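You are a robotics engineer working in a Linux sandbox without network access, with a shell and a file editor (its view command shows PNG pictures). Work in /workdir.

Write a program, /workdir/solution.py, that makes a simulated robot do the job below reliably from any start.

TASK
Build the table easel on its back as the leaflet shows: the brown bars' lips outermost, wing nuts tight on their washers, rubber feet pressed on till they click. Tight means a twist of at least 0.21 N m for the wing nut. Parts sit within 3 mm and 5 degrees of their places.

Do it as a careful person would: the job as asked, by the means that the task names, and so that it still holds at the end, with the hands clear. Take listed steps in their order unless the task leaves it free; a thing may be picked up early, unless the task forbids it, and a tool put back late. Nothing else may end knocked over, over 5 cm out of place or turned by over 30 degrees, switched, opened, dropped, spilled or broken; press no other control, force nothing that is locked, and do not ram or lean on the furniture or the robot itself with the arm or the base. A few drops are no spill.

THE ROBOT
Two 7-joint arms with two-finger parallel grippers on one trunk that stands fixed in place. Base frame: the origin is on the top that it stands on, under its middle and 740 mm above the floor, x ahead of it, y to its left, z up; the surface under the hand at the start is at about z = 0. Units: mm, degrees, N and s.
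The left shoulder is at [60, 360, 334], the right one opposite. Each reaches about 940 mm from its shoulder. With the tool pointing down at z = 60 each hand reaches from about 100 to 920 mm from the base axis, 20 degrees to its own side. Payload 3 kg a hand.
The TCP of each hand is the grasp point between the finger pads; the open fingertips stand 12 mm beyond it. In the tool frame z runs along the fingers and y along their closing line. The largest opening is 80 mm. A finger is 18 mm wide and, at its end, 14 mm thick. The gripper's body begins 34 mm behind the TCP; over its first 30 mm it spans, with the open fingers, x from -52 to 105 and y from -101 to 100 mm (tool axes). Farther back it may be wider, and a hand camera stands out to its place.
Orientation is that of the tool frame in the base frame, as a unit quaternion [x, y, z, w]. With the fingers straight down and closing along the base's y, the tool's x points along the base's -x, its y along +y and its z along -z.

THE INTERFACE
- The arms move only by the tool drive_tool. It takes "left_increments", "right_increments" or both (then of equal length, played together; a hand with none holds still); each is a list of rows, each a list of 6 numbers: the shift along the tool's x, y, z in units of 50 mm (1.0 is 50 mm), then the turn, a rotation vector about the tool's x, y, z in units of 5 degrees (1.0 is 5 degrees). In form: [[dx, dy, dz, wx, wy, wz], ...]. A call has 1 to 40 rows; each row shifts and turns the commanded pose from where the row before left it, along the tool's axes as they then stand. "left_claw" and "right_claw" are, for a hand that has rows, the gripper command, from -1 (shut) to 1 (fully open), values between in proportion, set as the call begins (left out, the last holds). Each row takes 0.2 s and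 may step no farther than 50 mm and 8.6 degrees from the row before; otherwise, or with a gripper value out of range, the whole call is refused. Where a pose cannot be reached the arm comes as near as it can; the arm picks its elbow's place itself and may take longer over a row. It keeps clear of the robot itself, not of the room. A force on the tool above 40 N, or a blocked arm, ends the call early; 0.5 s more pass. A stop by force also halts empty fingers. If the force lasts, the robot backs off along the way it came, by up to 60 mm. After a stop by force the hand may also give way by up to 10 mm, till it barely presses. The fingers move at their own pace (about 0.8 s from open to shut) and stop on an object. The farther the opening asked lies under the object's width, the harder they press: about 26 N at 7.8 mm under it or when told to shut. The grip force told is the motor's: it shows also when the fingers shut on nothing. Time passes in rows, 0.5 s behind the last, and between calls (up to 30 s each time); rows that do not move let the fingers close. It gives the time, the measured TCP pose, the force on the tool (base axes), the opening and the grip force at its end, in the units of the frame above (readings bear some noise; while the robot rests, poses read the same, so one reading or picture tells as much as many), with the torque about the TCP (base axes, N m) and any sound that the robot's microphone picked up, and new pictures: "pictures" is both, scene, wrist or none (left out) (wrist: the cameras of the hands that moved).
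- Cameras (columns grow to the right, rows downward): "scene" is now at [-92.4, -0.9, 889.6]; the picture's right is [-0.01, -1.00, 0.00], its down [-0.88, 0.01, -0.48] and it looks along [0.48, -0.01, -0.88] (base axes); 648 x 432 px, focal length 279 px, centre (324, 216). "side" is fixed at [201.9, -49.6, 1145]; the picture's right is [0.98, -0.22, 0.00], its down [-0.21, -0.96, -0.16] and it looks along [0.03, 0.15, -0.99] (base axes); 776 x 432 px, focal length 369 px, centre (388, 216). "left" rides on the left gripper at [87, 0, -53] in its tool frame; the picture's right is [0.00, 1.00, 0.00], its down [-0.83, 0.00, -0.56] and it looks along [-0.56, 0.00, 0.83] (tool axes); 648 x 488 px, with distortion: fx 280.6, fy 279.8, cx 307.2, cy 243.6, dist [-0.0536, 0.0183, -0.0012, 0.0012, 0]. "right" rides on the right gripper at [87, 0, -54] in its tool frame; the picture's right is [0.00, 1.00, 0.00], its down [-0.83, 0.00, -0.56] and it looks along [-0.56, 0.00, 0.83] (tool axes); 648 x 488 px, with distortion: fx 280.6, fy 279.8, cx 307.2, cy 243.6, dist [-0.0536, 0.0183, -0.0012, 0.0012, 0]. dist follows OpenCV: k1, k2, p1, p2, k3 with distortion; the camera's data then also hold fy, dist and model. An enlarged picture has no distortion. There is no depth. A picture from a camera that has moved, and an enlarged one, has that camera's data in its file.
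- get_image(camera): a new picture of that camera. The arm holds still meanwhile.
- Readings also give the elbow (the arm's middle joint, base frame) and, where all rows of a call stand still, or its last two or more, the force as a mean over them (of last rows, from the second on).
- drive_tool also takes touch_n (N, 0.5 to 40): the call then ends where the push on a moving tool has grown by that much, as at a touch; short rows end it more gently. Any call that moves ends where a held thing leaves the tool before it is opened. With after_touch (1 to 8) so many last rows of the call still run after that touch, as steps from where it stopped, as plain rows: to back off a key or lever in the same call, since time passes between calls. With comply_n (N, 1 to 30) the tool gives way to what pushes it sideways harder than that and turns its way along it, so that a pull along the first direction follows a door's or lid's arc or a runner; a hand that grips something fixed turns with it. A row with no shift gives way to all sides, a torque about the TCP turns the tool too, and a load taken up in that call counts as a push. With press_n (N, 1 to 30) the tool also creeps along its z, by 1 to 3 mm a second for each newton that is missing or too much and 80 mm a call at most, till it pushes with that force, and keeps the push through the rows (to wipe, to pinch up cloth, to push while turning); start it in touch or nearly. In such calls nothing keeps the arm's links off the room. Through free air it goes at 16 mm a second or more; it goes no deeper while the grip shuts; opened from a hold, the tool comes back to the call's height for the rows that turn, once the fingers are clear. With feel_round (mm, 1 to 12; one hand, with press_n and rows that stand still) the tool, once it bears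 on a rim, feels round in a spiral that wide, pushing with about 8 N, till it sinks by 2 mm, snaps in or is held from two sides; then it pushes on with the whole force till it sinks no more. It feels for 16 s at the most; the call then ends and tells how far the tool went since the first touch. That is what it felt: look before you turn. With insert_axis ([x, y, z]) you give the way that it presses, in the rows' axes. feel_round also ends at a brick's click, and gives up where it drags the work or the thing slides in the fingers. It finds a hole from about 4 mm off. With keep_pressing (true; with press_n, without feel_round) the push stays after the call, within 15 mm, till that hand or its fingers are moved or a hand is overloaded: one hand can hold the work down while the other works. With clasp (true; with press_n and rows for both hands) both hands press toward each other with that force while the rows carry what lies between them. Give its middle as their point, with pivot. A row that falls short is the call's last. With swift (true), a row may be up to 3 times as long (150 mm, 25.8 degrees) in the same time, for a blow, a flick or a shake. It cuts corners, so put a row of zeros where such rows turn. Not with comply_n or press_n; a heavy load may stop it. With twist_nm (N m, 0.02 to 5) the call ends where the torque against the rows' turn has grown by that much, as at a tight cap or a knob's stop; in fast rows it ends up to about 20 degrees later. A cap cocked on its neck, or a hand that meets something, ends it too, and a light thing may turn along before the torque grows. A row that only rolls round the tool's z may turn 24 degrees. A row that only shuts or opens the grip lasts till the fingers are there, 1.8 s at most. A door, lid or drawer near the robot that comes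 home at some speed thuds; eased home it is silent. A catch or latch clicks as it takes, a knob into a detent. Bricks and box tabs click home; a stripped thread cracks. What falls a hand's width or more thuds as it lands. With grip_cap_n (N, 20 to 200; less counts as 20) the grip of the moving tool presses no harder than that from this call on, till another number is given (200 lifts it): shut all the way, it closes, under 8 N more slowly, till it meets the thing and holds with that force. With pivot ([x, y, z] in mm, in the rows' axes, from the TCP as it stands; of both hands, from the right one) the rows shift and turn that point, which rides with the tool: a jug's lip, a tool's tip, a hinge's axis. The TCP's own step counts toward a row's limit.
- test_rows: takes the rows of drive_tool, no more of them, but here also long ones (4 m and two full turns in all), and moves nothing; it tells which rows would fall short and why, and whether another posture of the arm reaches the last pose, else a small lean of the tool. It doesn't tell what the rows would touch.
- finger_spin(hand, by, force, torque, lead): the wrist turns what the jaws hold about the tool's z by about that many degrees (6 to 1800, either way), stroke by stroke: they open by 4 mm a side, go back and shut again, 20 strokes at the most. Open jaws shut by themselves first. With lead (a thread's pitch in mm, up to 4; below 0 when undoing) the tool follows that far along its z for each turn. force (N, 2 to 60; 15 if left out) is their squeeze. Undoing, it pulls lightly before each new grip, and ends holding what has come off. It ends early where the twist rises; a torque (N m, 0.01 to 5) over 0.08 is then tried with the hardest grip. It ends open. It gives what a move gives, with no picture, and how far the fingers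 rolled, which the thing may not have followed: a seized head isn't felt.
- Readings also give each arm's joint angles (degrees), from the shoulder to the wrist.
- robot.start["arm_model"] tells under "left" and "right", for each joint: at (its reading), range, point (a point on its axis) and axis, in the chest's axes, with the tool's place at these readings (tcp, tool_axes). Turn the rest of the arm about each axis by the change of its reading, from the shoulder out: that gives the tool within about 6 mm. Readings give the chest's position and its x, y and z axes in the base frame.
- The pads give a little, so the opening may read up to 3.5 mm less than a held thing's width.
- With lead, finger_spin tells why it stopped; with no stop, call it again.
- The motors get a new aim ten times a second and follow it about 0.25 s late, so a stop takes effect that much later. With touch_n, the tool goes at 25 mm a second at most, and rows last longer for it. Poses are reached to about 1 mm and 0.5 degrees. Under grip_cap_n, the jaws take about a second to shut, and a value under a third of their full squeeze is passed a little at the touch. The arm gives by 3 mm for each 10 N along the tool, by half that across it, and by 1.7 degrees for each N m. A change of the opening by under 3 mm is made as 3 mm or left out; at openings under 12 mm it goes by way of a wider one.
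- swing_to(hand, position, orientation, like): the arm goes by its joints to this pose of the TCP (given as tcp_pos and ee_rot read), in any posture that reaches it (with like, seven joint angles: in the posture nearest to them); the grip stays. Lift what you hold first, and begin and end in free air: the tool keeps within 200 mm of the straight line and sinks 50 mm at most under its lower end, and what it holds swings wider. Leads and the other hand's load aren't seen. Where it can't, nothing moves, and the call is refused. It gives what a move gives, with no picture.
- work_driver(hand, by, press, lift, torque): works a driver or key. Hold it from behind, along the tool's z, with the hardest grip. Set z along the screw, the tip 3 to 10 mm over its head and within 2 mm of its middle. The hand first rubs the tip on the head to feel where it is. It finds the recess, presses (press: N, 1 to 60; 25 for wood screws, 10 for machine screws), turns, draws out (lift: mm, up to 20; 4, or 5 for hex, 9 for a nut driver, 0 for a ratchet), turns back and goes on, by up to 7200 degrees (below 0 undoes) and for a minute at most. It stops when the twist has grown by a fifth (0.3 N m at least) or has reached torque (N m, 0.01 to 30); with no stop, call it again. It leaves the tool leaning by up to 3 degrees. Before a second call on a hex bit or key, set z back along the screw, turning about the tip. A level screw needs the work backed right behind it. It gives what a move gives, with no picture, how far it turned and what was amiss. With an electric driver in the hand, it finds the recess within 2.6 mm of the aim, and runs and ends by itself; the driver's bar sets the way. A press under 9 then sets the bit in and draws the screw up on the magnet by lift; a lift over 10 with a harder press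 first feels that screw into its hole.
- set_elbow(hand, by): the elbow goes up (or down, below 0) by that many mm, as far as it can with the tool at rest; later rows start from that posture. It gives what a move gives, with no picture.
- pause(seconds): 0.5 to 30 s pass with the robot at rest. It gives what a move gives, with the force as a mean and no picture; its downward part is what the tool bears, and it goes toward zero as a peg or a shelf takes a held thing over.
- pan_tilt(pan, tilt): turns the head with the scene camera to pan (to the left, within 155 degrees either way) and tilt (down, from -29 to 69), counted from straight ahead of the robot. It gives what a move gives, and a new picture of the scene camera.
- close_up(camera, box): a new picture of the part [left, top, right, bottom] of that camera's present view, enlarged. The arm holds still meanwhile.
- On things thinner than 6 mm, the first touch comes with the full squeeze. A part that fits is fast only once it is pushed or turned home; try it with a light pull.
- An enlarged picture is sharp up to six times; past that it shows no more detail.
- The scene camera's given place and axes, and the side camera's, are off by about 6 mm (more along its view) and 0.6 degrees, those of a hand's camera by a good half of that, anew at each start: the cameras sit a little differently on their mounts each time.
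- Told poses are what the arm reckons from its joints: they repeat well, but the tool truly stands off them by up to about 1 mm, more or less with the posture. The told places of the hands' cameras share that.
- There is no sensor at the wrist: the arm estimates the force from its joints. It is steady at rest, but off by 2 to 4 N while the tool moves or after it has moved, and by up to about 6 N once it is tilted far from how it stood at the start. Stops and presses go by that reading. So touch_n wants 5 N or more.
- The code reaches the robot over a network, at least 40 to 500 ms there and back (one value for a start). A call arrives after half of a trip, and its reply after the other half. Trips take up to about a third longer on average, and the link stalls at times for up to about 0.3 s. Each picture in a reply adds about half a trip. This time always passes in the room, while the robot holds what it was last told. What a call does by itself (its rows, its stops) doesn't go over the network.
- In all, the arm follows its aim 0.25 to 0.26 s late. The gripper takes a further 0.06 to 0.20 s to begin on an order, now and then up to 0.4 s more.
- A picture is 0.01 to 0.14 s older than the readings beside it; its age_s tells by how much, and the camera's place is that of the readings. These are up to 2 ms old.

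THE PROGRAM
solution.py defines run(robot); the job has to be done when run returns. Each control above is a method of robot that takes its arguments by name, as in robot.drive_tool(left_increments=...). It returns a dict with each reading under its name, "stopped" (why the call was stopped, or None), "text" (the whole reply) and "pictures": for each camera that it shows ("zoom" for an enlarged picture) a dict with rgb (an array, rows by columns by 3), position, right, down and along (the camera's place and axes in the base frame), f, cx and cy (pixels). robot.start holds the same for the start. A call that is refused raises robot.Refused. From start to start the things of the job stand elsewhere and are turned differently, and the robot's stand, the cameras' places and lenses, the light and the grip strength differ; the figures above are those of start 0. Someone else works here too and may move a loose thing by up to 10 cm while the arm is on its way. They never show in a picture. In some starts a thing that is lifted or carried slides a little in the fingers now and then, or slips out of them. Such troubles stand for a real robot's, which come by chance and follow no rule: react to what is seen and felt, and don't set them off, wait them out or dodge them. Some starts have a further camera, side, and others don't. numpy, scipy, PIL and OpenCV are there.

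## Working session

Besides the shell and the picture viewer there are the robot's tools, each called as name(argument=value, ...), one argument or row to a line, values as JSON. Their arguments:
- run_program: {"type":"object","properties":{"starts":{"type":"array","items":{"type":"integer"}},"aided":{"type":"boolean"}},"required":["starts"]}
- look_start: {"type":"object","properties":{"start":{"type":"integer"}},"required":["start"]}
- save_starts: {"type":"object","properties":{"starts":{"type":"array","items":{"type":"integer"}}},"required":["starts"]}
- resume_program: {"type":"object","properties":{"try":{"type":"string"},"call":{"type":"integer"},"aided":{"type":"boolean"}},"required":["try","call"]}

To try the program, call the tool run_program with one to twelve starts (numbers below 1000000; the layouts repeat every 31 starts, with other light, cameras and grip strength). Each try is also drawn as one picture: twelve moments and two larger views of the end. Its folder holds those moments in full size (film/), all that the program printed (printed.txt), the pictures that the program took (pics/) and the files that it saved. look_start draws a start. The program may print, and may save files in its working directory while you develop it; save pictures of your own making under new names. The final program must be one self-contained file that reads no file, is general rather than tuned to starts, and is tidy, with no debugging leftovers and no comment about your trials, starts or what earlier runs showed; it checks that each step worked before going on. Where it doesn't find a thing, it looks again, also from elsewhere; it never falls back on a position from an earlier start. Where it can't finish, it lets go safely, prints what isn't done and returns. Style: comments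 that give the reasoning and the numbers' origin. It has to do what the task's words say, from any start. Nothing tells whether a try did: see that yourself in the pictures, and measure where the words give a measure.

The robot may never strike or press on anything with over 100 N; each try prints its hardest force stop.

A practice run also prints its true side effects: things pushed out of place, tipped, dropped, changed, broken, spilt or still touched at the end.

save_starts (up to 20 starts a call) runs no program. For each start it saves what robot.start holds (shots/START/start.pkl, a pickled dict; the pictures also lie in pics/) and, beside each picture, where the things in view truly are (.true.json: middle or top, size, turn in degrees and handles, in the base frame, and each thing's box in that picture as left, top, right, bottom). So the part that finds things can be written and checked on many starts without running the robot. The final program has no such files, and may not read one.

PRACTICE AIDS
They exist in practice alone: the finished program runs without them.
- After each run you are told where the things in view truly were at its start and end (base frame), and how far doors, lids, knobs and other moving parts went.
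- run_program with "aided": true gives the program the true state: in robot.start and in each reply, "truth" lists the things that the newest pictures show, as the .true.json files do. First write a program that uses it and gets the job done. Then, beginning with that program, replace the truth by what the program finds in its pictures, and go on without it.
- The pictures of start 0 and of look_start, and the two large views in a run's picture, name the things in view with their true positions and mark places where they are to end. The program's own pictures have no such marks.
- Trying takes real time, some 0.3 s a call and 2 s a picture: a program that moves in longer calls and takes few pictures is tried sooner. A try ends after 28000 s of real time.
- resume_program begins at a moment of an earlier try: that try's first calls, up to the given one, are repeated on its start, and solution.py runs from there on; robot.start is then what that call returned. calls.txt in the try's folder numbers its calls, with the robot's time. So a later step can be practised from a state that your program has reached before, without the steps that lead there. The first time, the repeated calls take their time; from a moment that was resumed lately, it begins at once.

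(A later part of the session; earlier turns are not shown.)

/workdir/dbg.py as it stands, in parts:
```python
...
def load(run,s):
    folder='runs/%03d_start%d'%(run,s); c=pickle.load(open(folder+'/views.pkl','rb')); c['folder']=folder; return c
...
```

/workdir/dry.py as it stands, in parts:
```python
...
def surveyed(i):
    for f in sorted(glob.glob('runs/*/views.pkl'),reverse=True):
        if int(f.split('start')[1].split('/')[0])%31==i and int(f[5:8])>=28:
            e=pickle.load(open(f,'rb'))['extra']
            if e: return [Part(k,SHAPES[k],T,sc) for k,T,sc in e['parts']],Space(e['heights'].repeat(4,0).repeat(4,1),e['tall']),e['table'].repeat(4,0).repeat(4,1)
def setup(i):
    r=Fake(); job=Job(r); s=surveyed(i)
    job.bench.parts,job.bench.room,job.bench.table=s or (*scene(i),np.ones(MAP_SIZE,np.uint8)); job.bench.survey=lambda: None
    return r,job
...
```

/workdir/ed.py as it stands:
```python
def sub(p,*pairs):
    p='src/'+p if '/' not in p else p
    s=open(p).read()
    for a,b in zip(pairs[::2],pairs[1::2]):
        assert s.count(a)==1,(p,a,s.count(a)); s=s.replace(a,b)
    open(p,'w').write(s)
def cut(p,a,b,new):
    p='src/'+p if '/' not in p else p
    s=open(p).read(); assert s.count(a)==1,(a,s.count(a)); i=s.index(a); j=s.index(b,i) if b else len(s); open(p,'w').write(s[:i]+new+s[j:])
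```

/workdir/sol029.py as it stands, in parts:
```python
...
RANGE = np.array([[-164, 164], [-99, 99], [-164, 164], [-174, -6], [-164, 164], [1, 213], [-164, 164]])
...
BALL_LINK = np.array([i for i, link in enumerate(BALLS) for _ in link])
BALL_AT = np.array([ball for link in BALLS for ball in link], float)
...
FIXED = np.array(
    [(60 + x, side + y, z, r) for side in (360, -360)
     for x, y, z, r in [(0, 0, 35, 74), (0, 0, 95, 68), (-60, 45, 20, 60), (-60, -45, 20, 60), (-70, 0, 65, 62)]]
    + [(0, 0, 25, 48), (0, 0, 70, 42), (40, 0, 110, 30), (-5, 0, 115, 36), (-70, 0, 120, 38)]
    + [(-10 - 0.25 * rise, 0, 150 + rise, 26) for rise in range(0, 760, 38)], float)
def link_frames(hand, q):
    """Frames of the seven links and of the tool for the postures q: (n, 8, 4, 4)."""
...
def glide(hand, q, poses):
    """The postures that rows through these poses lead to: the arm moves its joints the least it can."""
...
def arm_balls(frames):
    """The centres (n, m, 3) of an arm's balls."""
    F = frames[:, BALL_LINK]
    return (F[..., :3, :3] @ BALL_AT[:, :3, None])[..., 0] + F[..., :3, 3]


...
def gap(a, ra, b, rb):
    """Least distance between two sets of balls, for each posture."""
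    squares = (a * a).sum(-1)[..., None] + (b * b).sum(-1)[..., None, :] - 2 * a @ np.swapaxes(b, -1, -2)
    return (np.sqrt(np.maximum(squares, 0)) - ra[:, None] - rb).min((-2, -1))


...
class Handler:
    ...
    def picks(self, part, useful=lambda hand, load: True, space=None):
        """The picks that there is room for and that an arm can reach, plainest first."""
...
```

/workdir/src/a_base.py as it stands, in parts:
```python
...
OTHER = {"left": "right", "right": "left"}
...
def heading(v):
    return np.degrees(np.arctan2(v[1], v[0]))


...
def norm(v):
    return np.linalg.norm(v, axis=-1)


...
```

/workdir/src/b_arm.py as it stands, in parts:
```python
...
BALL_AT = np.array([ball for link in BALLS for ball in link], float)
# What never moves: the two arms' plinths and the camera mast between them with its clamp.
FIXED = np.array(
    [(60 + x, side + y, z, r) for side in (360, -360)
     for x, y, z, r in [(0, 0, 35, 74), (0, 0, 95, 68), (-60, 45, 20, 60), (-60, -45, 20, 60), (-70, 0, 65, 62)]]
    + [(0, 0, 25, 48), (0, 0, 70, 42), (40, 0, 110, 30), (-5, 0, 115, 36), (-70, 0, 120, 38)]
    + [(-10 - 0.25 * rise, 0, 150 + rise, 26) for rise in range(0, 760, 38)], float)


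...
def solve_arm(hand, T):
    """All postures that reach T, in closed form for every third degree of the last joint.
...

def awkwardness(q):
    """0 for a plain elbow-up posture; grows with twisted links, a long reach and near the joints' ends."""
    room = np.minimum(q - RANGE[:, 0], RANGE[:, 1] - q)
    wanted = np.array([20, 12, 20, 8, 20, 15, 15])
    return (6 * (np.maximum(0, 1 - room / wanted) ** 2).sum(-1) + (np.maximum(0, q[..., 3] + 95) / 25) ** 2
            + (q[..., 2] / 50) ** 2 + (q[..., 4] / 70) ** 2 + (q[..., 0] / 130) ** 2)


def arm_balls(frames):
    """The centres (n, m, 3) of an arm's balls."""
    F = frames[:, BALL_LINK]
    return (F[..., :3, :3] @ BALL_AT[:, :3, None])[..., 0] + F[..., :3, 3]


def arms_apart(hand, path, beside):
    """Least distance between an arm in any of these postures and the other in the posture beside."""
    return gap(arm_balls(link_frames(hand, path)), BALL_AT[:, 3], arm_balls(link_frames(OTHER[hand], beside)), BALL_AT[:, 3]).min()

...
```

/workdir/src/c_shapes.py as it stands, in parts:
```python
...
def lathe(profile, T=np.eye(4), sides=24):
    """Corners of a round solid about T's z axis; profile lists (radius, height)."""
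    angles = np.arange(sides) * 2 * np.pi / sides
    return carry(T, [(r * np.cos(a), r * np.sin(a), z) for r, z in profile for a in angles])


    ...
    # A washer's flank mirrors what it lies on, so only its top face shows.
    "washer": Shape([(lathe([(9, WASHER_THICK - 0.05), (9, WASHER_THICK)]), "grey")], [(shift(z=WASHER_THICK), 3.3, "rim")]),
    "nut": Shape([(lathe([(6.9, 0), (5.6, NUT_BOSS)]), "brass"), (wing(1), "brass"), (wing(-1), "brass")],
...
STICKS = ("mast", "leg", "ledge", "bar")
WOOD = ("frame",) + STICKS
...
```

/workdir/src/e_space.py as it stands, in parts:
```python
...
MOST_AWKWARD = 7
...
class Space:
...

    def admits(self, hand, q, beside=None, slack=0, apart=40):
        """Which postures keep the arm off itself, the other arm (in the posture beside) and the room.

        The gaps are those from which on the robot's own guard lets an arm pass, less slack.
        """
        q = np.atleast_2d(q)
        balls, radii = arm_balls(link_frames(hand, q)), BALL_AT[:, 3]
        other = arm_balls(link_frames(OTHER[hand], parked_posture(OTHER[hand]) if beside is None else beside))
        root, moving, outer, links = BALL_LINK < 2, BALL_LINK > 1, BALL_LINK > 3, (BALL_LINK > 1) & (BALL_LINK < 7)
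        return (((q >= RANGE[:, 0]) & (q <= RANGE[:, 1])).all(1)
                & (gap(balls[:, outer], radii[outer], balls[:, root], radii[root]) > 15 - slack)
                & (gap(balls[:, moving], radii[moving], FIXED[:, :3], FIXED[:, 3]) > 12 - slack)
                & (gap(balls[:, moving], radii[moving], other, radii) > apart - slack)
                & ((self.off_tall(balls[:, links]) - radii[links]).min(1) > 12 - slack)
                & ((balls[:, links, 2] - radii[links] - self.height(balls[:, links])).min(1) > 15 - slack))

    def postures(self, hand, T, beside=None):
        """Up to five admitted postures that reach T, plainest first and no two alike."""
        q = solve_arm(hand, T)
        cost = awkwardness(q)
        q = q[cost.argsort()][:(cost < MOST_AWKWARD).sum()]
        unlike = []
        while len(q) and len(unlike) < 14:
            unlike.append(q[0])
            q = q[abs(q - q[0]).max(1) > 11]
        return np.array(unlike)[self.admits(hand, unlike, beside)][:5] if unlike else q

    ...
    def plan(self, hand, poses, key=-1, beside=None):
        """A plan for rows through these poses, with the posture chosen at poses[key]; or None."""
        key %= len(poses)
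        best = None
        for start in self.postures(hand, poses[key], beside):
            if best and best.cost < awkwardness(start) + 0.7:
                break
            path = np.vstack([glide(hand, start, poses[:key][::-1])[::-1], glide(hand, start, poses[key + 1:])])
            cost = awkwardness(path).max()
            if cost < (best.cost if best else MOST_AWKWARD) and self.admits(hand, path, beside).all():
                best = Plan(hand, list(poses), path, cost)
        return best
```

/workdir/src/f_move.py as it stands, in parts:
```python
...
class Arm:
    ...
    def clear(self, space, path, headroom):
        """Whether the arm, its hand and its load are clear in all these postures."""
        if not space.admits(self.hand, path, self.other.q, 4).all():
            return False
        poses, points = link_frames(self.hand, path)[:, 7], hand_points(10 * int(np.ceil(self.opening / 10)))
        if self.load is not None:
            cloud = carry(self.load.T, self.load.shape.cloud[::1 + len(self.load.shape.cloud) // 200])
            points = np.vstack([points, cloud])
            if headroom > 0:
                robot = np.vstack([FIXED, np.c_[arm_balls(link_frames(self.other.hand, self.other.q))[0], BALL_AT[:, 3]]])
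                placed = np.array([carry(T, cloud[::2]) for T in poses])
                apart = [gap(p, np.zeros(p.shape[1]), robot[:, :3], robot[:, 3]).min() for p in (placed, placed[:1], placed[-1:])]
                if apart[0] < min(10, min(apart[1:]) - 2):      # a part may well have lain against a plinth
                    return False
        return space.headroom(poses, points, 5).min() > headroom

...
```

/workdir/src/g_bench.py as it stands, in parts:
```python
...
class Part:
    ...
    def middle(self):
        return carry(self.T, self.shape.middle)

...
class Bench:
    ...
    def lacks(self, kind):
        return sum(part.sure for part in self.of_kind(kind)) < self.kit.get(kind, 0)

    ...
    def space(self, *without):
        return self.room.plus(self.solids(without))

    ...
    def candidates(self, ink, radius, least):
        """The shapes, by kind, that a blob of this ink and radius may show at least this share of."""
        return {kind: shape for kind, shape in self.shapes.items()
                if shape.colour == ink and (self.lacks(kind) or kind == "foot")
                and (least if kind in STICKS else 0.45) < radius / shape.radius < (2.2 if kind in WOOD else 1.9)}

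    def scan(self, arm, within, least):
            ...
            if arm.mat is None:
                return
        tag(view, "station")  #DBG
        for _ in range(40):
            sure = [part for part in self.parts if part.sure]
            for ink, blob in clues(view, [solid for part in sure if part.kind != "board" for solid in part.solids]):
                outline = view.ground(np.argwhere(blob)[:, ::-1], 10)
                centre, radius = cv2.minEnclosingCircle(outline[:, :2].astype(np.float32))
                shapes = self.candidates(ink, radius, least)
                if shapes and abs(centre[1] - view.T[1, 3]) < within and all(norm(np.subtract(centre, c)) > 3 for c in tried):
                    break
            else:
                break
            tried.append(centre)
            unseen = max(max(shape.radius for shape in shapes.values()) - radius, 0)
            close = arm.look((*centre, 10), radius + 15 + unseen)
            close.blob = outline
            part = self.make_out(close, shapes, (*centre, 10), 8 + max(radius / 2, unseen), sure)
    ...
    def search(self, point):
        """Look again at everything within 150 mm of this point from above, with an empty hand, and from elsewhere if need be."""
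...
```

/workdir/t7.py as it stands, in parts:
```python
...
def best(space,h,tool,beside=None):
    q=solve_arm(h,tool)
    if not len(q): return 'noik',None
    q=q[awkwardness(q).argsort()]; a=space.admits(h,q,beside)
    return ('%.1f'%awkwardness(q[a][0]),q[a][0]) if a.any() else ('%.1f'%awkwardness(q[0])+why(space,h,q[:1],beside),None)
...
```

```bash
cd /workdir && python - <<'E'
from ed import *
sub('c_shapes.py','''WASHER_THICK)]), "grey")], [(shift''','''WASHER_THICK)]), "grey"), (lathe([(4, 0), (4, 1)], sides=4), None)],
                    [(shift''')
sub('g_bench.py','''                shapes = self.candidates(ink, radius, least)
''','''                # The height of a small part is not known before the board is.
                shapes = self.candidates(ink, radius, least) if ink in ("board", "wood") or least < 0.5 or not self.lacks("board") else None
''')
E
cat > t21.py <<'E'
from dbg import *
import re,collections
R=[]
for f in sorted(glob.glob('runs/031*')):
    for h,q,qo,poses,text in pickle.load(open(f+'/views.pkl','rb'))['extra']['probes']:
        m=re.search(r'\(row (\d+): (.*?); short by ([\d.]+) mm',text); row=int(m[1]) if m else 41; why=m[2] if m else 'ok'
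        Q=[np.array(q)]
        for T in poses[:row]:
            Q.append(glide(h,Q[-1],[T])[-1])
            if ((Q[-1]<RANGE[:,0])|(Q[-1]>RANGE[:,1])).any(): break
        R.append((h,np.array(Q),qo,row,why,len(Q)==min(row,40)+1 and not ((Q[-1]<RANGE[:,0])|(Q[-1]>RANGE[:,1])).any()))
pickle.dump(R,open('probes.pkl','wb'))
print(collections.Counter((r[4],r[5]) for r in R))
E
python t21.py
cat > t22.py <<'E'
from dbg import *
import collections
R=pickle.load(open('probes.pkl','rb')); r=BALL_AT[:,3]
def gaps(h,q,qo):
    b=arm_balls(link_frames(h,q))[0]; o=arm_balls(link_frames(OTHER[h],qo))[0]; g={}
    for name,A in (('hand',BALL_LINK==7),('wrist',(BALL_LINK==5)|(BALL_LINK==6)),('fore',(BALL_LINK==4)|(BALL_LINK==3))):
        for n2,P,rp in (('plinth',FIXED[:10,:3],FIXED[:10,3]),('mast',FIXED[10:,:3],FIXED[10:,3]),('root',b[BALL_LINK<2],r[BALL_LINK<2]),('ohand',o[BALL_LINK==7],r[BALL_LINK==7]),('oarm',o[BALL_LINK<7],r[BALL_LINK<7])):
            g[name+'-'+n2]=gap(b[A][None],r[A],P,rp)[0]
    return g
F=collections.defaultdict(list); OK=collections.defaultdict(list)
for h,Q,qo,row,why,valid in R:
    if valid and 'meet' in why:
        g=gaps(h,Q[-1],qo); g={k:v for k,v in g.items() if ('-o' in k)==('other' in why)}; k=min(g,key=g.get); F[k].append(g[k])
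    for k,v in gaps(h,Q[-2],qo).items(): OK[k].append(v)
for k in sorted(F): print('%-13s fail n=%3d'%(k,len(F[k])),np.percentile(F[k],[5,50,75,90,97,100]).round(),' ok min',np.percentile(OK[k],[0,1,3]).round())
E
python t22.py
```

```text
Counter({("the arm would meet the robot's body", True): 285, ("the arm would meet the robot's body", False): 209, ('joint 4 at its end (1 is at the shoulder)', False): 181, ('the arm would meet the other arm', True): 94, ('joint 4, 7 at its end (1 is at the shoulder)', False): 50, ('ok', True): 16, ('joint 4 at its end (1 is at the shoulder)', True): 13, ('joint 4, 7 at its end (1 is at the shoulder)', True): 8, ('the arm would meet the other arm', False): 4, ('joint 1 at its end (1 is at the shoulder)', False): 1, ('joint 1, 3, 4 at its end (1 is at the shoulder)', False): 1, ('joint 3, 4 at its end (1 is at the shoulder)', False): 1, ('joint 1, 4, 7 at its end (1 is at the shoulder)', False): 1, ('joint 1 at its end (1 is at the shoulder)', True): 1})
fore-mast     fail n= 15 [-50. -22.  -8.  -5.  -4.  -4.]  ok min [-55. -12.   7.]
fore-oarm     fail n= 17 [-72. -36. -10.   1.  18.  28.]  ok min [-89. -35.  19.]
fore-root     fail n= 40 [-13.  21.  56.  56.  56.  56.]  ok min [-30. -11.   0.]
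hand-mast     fail n= 56 [-37. -20. -13.   4.  10.  15.]  ok min [-35. -28. -17.]
hand-oarm     fail n= 32 [-24.  -3.   3.  11.  16.  49.]  ok min [-37. -15.   2.]
hand-ohand    fail n= 29 [-36. -22.  -9.  13.  31.  43.]  ok min [-41. -34. -21.]
hand-plinth   fail n=106 [19. 29. 32. 34. 40. 43.]  ok min [16. 26. 30.]
hand-root     fail n= 22 [23. 33. 35. 42. 44. 45.]  ok min [20. 35. 40.]
wrist-mast    fail n=  4 [-38. -32. -20.  -2.   7.  10.]  ok min [-41.   3.  24.]
wrist-oarm    fail n= 12 [-44.  -1.   4.  24.  29.  30.]  ok min [-42. -13.   9.]
wrist-ohand   fail n=  4 [-19. -12.  -3.   1.   3.   3.]  ok min [-22.  -7.  12.]
wrist-plinth  fail n=  4 [10. 19. 22. 23. 24. 24.]  ok min [ 9. 26. 51.]
wrist-root    fail n= 38 [ 5. 40. 48. 51. 52. 54.]  ok min [-0. 10. 27.]
```

```bash
cd /workdir && cat >> t22.py <<'E'
print()
for h,Q,qo,row,why,valid in R:
    if valid and 'body' in why:
        g=gaps(h,Q[-1],qo); g={k:v for k,v in g.items() if '-o' not in k}; k=min(g,key=g.get)
        if k in('fore-root','wrist-root') and g[k]>15 and np.random.rand()<.4:
            b=arm_balls(link_frames(h,Q[-1]))[0]; D=norm(b[:,None]-b)-r-r[:,None]
            print(k,int(g[k]),Q[-1].round().astype(int),{(i,j):int(D[np.ix_(BALL_LINK==i,BALL_LINK==j)].min()) for i in range(8) for j in range(i+3,8) if D[np.ix_(BALL_LINK==i,BALL_LINK==j)].min()<65},int(g['hand-plinth']))
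E
python t22.py | tail -n +15 | sed 's/  */ /g; s/, /,/g; s/: /:/g' | head -22
```

```text
fore-root 55 [-100 -10 110 -169 53 168 150] {} 149
fore-root 55 [ -69 15 62 -167 121 158 131] {} 84
fore-root 55 [ -83 -15 93 -169 57 162 159] {(1,5):60} 141
wrist-root 46 [ -51 -12 69 -173 67 172 112] {(1,5):46,(4,7):59} 169
wrist-root 36 [ -67 -19 88 -174 44 170 -9] {(1,4):62,(1,5):36} 141
wrist-root 51 [ -16 -25 86 -171 69 160 117] {(1,5):51,(4,7):62} 173
fore-root 55 [ -31 -24 103 -166 73 155 135] {} 152
wrist-root 38 [ -10 -20 83 -173 56 139 124] {(1,5):38} 102
wrist-root 52 [-100 -18 96 -171 63 169 126] {(1,5):52} 173
fore-root 55 [ -61 1 58 -169 113 167 -18] {} 101
wrist-root 38 [ -82 -17 80 -174 62 141 135] {(1,5):38} 83
wrist-root 44 [ -52 -29 77 -172 70 155 113] {(1,5):44,(4,7):60} 172
fore-root 55 [-132 -18 124 -172 58 151 105] {(1,5):60,(4,7):56} 86
wrist-root 53 [ -56 -10 73 -171 77 172 77] {(1,5):53,(4,7):48} 164
fore-root 21 [ -19 8 12 -173 -109 178 -45] {(0,4):21,(0,7):35,(1,4):35,(1,5):63} 22
fore-root 55 [-130 -26 145 -171 55 183 22] {(4,7):64} 85
fore-root 55 [ -88 -14 57 -172 85 164 32] {(1,5):61,(4,7):58} 161
wrist-root 40 [ -97 7 41 -173 138 148 -50] {(0,5):40,(1,5):62} 64
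fore-root 55 [-147 -17 112 -171 91 145 143] {(1,5):56} 59
wrist-root 44 [-113 -29 78 -172 72 155 102] {(1,5):44,(4,7):55} 167
```

```bash
cd /workdir
python - <<'E'
from ed import *
sub('b_arm.py','''# What never moves: the two arms' plinths and the camera mast between them with its clamp.
FIXED = np.array(
    [(60 + x, side + y, z, r) for side in (360, -360)
     for x, y, z, r in [(0, 0, 35, 74), (0, 0, 95, 68), (-60, 45, 20, 60), (-60, -45, 20, 60), (-70, 0, 65, 62)]]
    + [(0, 0, 25, 48), (0, 0, 70, 42), (40, 0, 110, 30), (-5, 0, 115, 36), (-70, 0, 120, 38)]
    + [(-10 - 0.25 * rise, 0, 150 + rise, 26) for rise in range(0, 760, 38)], float)
''','''# What never moves: the two arms' plinths, and the camera's post between them with its clamp.
PLINTHS = np.array([(60 + x, side + y, z, r) for side in (360, -360) for x, y, z, r in [
    (0, 0, 35, 74), (0, 0, 95, 68), (-60, 45, 20, 60), (-60, -45, 20, 60), (-70, 0, 65, 62)]], float)
POST = np.array([(0, 0, 25, 48), (0, 0, 70, 42), (40, 0, 110, 30), (-5, 0, 115, 36), (-70, 0, 120, 38)]
                + [(-10 - 0.25 * rise, 0, 150 + rise, 26) for rise in range(0, 760, 38)], float)
''')
cut('b_arm.py','def awkwardness','def arm_balls','''def awkwardness(q):
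    """0 for a plain elbow-up posture; grows with twisted links, a long reach and near the joints' ends."""
    room = np.minimum(q - RANGE[:, 0], RANGE[:, 1] - q)
    wanted = np.array([20, 12, 20, 11, 20, 15, 15])
    return (6 * (np.maximum(0, 1 - room / wanted) ** 2).sum(-1) + (np.maximum(0, q[..., 3] + 95) / 25) ** 2
            + (q[..., 2] / 50) ** 2 + (q[..., 4] / 70) ** 2 + (q[..., 0] / 130) ** 2)


def shakiness(q):
    """A further cost for fine work near singular postures, where the joints race and the tool strays by some mm."""
    frames = link_frames("left", q)
    axes = frames[:, :7, :3, 2]
    J = np.concatenate([np.cross(axes, frames[:, 7:, :3, 3] - frames[:, :7, :3, 3]) / 200, axes], -1)
    return (np.maximum(0, 0.16 - np.linalg.svd(J, compute_uv=False)[:, -1]) / 0.025) ** 2


''')
sub('e_space.py','''        root, moving, outer, links = BALL_LINK < 2, BALL_LINK > 1, BALL_LINK > 3, (BALL_LINK > 1) & (BALL_LINK < 7)
''','''        root, moving, outer, links = BALL_LINK < 2, BALL_LINK > 1, BALL_LINK > 3, (BALL_LINK > 1) & (BALL_LINK < 7)
        guarded = radii + np.where(BALL_LINK == 7, 30, 10)      # it keeps the hand farther off the arms' bases
''','''radii[outer], balls[:, root], radii[root]) > 15 - slack)
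                & (gap(balls[:, moving], radii[moving], FIXED[:, :3], FIXED[:, 3]) > 12 - slack)
''','''guarded[outer], balls[:, root], radii[root]) > 15 - slack)
                & (gap(balls[:, moving], guarded[moving], PLINTHS[:, :3], PLINTHS[:, 3]) > 12 - slack)
                & (gap(balls[:, moving], radii[moving], POST[:, :3], POST[:, 3]) > 12 - slack)
''','''def admits(self, hand, q, beside=None, slack=0, apart=40):''','''def admits(self, hand, q, beside=None, slack=0):''',
'''other, radii) > apart - slack)''','''other, radii) > 44 - slack)''',
'''        q = solve_arm(hand, T)
        cost = awkwardness(q)
        q = q[cost.argsort()]''','''        q = solve_arm(hand, T)
        q = q[awkwardness(q) < MOST_AWKWARD]
        cost = awkwardness(q) + shakiness(q)
        q = q[cost.argsort()]''',
'''            if best and best.cost < awkwardness(start) + 0.7:''','''            if best and best.cost < awkwardness(start) + shakiness(start)[0] + 0.7:''',
'''            cost = awkwardness(path).max()
''','''            cost = (awkwardness(path) + shakiness(path)).max()
''')
sub('f_move.py','np.vstack([FIXED, ','np.vstack([PLINTHS, POST, ')
E
grep -n "apart\b" src/e_space.py | head; cat t4.py; cat > t23.py <<'E'
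# which parts have no pick, in every surveyed layout
from dry import *
for i in range(31):
    if not surveyed(i): continue
    r,job=setup(i); out=[]
    for part in job.bench.parts:
        if part.kind=='board' or not part.sure: continue
        small=part.kind in('washer','nut','foot')
        gone=[p for p in job.bench.parts if p is not part and (p.kind in WOOD and small or p.kind in STICKS and part.kind in STICKS and STICKS.index(p.kind)<STICKS.index(part.kind))]
        P=list(itertools.islice(job.picks(part,space=job.bench.space(*gone)),6)); best=min([p.plan.cost for p in P],default=99)
        if best>4: out.append('%s%s h%d %s'%(part.kind,part.middle[:2].round().astype(int),heading(part.T[:,0]),'NONE' if not P else '%.1f'%best))
    print(i,'; '.join(out),flush=True)
E
timeout 500 python t23.py
```

```text
70:        apart = np.full(points.shape[:-1], 1e3)
72:            apart = np.minimum(apart, (points @ faces[:, :3].T + faces[:, 3]).max(-1))
73:        return apart
from dry import *
def why(space,hand,path,beside=None):
    a=space.admits(hand,path,beside)
    if a.all(): return 'ok'
    q=path[np.argmin(a)][None]; b=arm_balls(link_frames(hand,q)); R=BALL_AT[:,3]; o=arm_balls(link_frames(OTHER[hand],parked_posture(OTHER[hand]) if beside is None else beside)); mv=BALL_LINK>1; L=(BALL_LINK>1)&(BALL_LINK<7)
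    if ((q<RANGE[:,0])|(q>RANGE[:,1])).any(): return 'range'
    d=dict(self=gap(b[:,BALL_LINK>3],R[BALL_LINK>3],b[:,BALL_LINK<2],R[BALL_LINK<2])[0]-15,fix=gap(b[:,mv],R[mv],FIXED[:,:3],FIXED[:,3])[0]-12,other=gap(b[:,mv],R[mv],o,R)[0]-38,tall=(space.off_tall(b[:,L])-R[L]).min()-12,low=(b[:,L,2]-R[L]-space.height(b[:,L])).min()-15)
    return ''.join('%s%.0f'%kv for kv in d.items() if kv[1]<=0)
if __name__=='__main__':
  r=Fake(); job=Job(r); job.bench.parts,job.bench.room=scene(int(sys.argv[1])); job.bench.table=np.ones(MAP_SIZE,np.uint8); job.bench.survey=lambda: None
  job.bench.parts=[p for p in job.bench.parts if p.kind in('frame','board','foot')]
  F=flat(310,60,0,90)
  for index,hand in((13,'right'),(14,'right'),(15,'left'),(16,'left')):
    step,site=STEPS[index],job.site(index,F); S=step.strokes(site,hand); print(index,[(round(heading(p.poses[0][:,0])),round(p.cost,1)) for p in S])
    if not S: continue
    plan=S[0]; h=OTHER[hand]; out=[]
    for tilt,sp,yaw in itertools.product((0,-36,36),step.spots,(0,180)):
        tool=site.F@sp@pinch((0,0),-1,yaw,tilt)
        if not site.space.takes(tool,34): out.append('takes%.0f'%site.space.headroom(tool,hand_points(34))[0]); continue
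        q=solve_arm(h,tool)
        if not len(q): out.append('noik'); continue
        q=q[awkwardness(q).argmin()]; out.append('%.1f %s %s'%(awkwardness(q),why(site.space,h,q[None],plan.path[-1]),why(site.space,hand,plan.path,q)))
    print('   ',' | '.join(out))
0 
1 nut[ 392 -354] h120 NONE; ledge[ 206 -437] h176 NONE; washer[ 241 -545] h-90 6.5; washer[ 241 -493] h-90 4.6; nut[ 535 -540] h163 NONE
2 
3 
4 washer[ 159 -599] h-78 6.7
5 nut[ 48 -72] h127 5.9; nut[ 422 -109] h-43 NONE
6 washer[187 -99] h0 NONE
7 nut[ 166 -203] h-27 NONE
8 
9 bar[ 511 -241] h-69 NONE
10 nut[ 166 -398] h-39 NONE
11 
12 nut[ 263 -100] h28 NONE
13 washer[ 273 -516] h-94 6.1
14 nut[ 411 -267] h82 NONE
15 nut[  30 -239] h38 NONE
16 nut[ 375 -201] h115 NONE; bar[ 594 -186] h-28 NONE
17 
18 
19 washer[ 167 -125] h0 NONE; foot[263 -78] h0 NONE; nut[ 632 -175] h132 NONE; nut[ 192 -375] h115 NONE
20 nut[ 152 -231] h112 NONE
21 washer[ 269 -605] h-87 4.1; washer[ 266 -553] h-87 5.4
22 bar[ 600 -380] h7 NONE
25 leg[468 296] h16 NONE; nut[ 331 -108] h98 NONE
28 bar[412   9] h-79 NONE; nut[ 110 -217] h106 NONE
```

```bash
cd /workdir && wc -l src/*
```

```text
   112 src/a_base.py
   141 src/b_arm.py
   128 src/c_shapes.py
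   368 src/d_view.py
   127 src/e_space.py
   290 src/f_move.py
   231 src/g_bench.py
   224 src/h_grasp.py
   415 src/i_steps.py
   207 src/j_job.py
  2243 total
```

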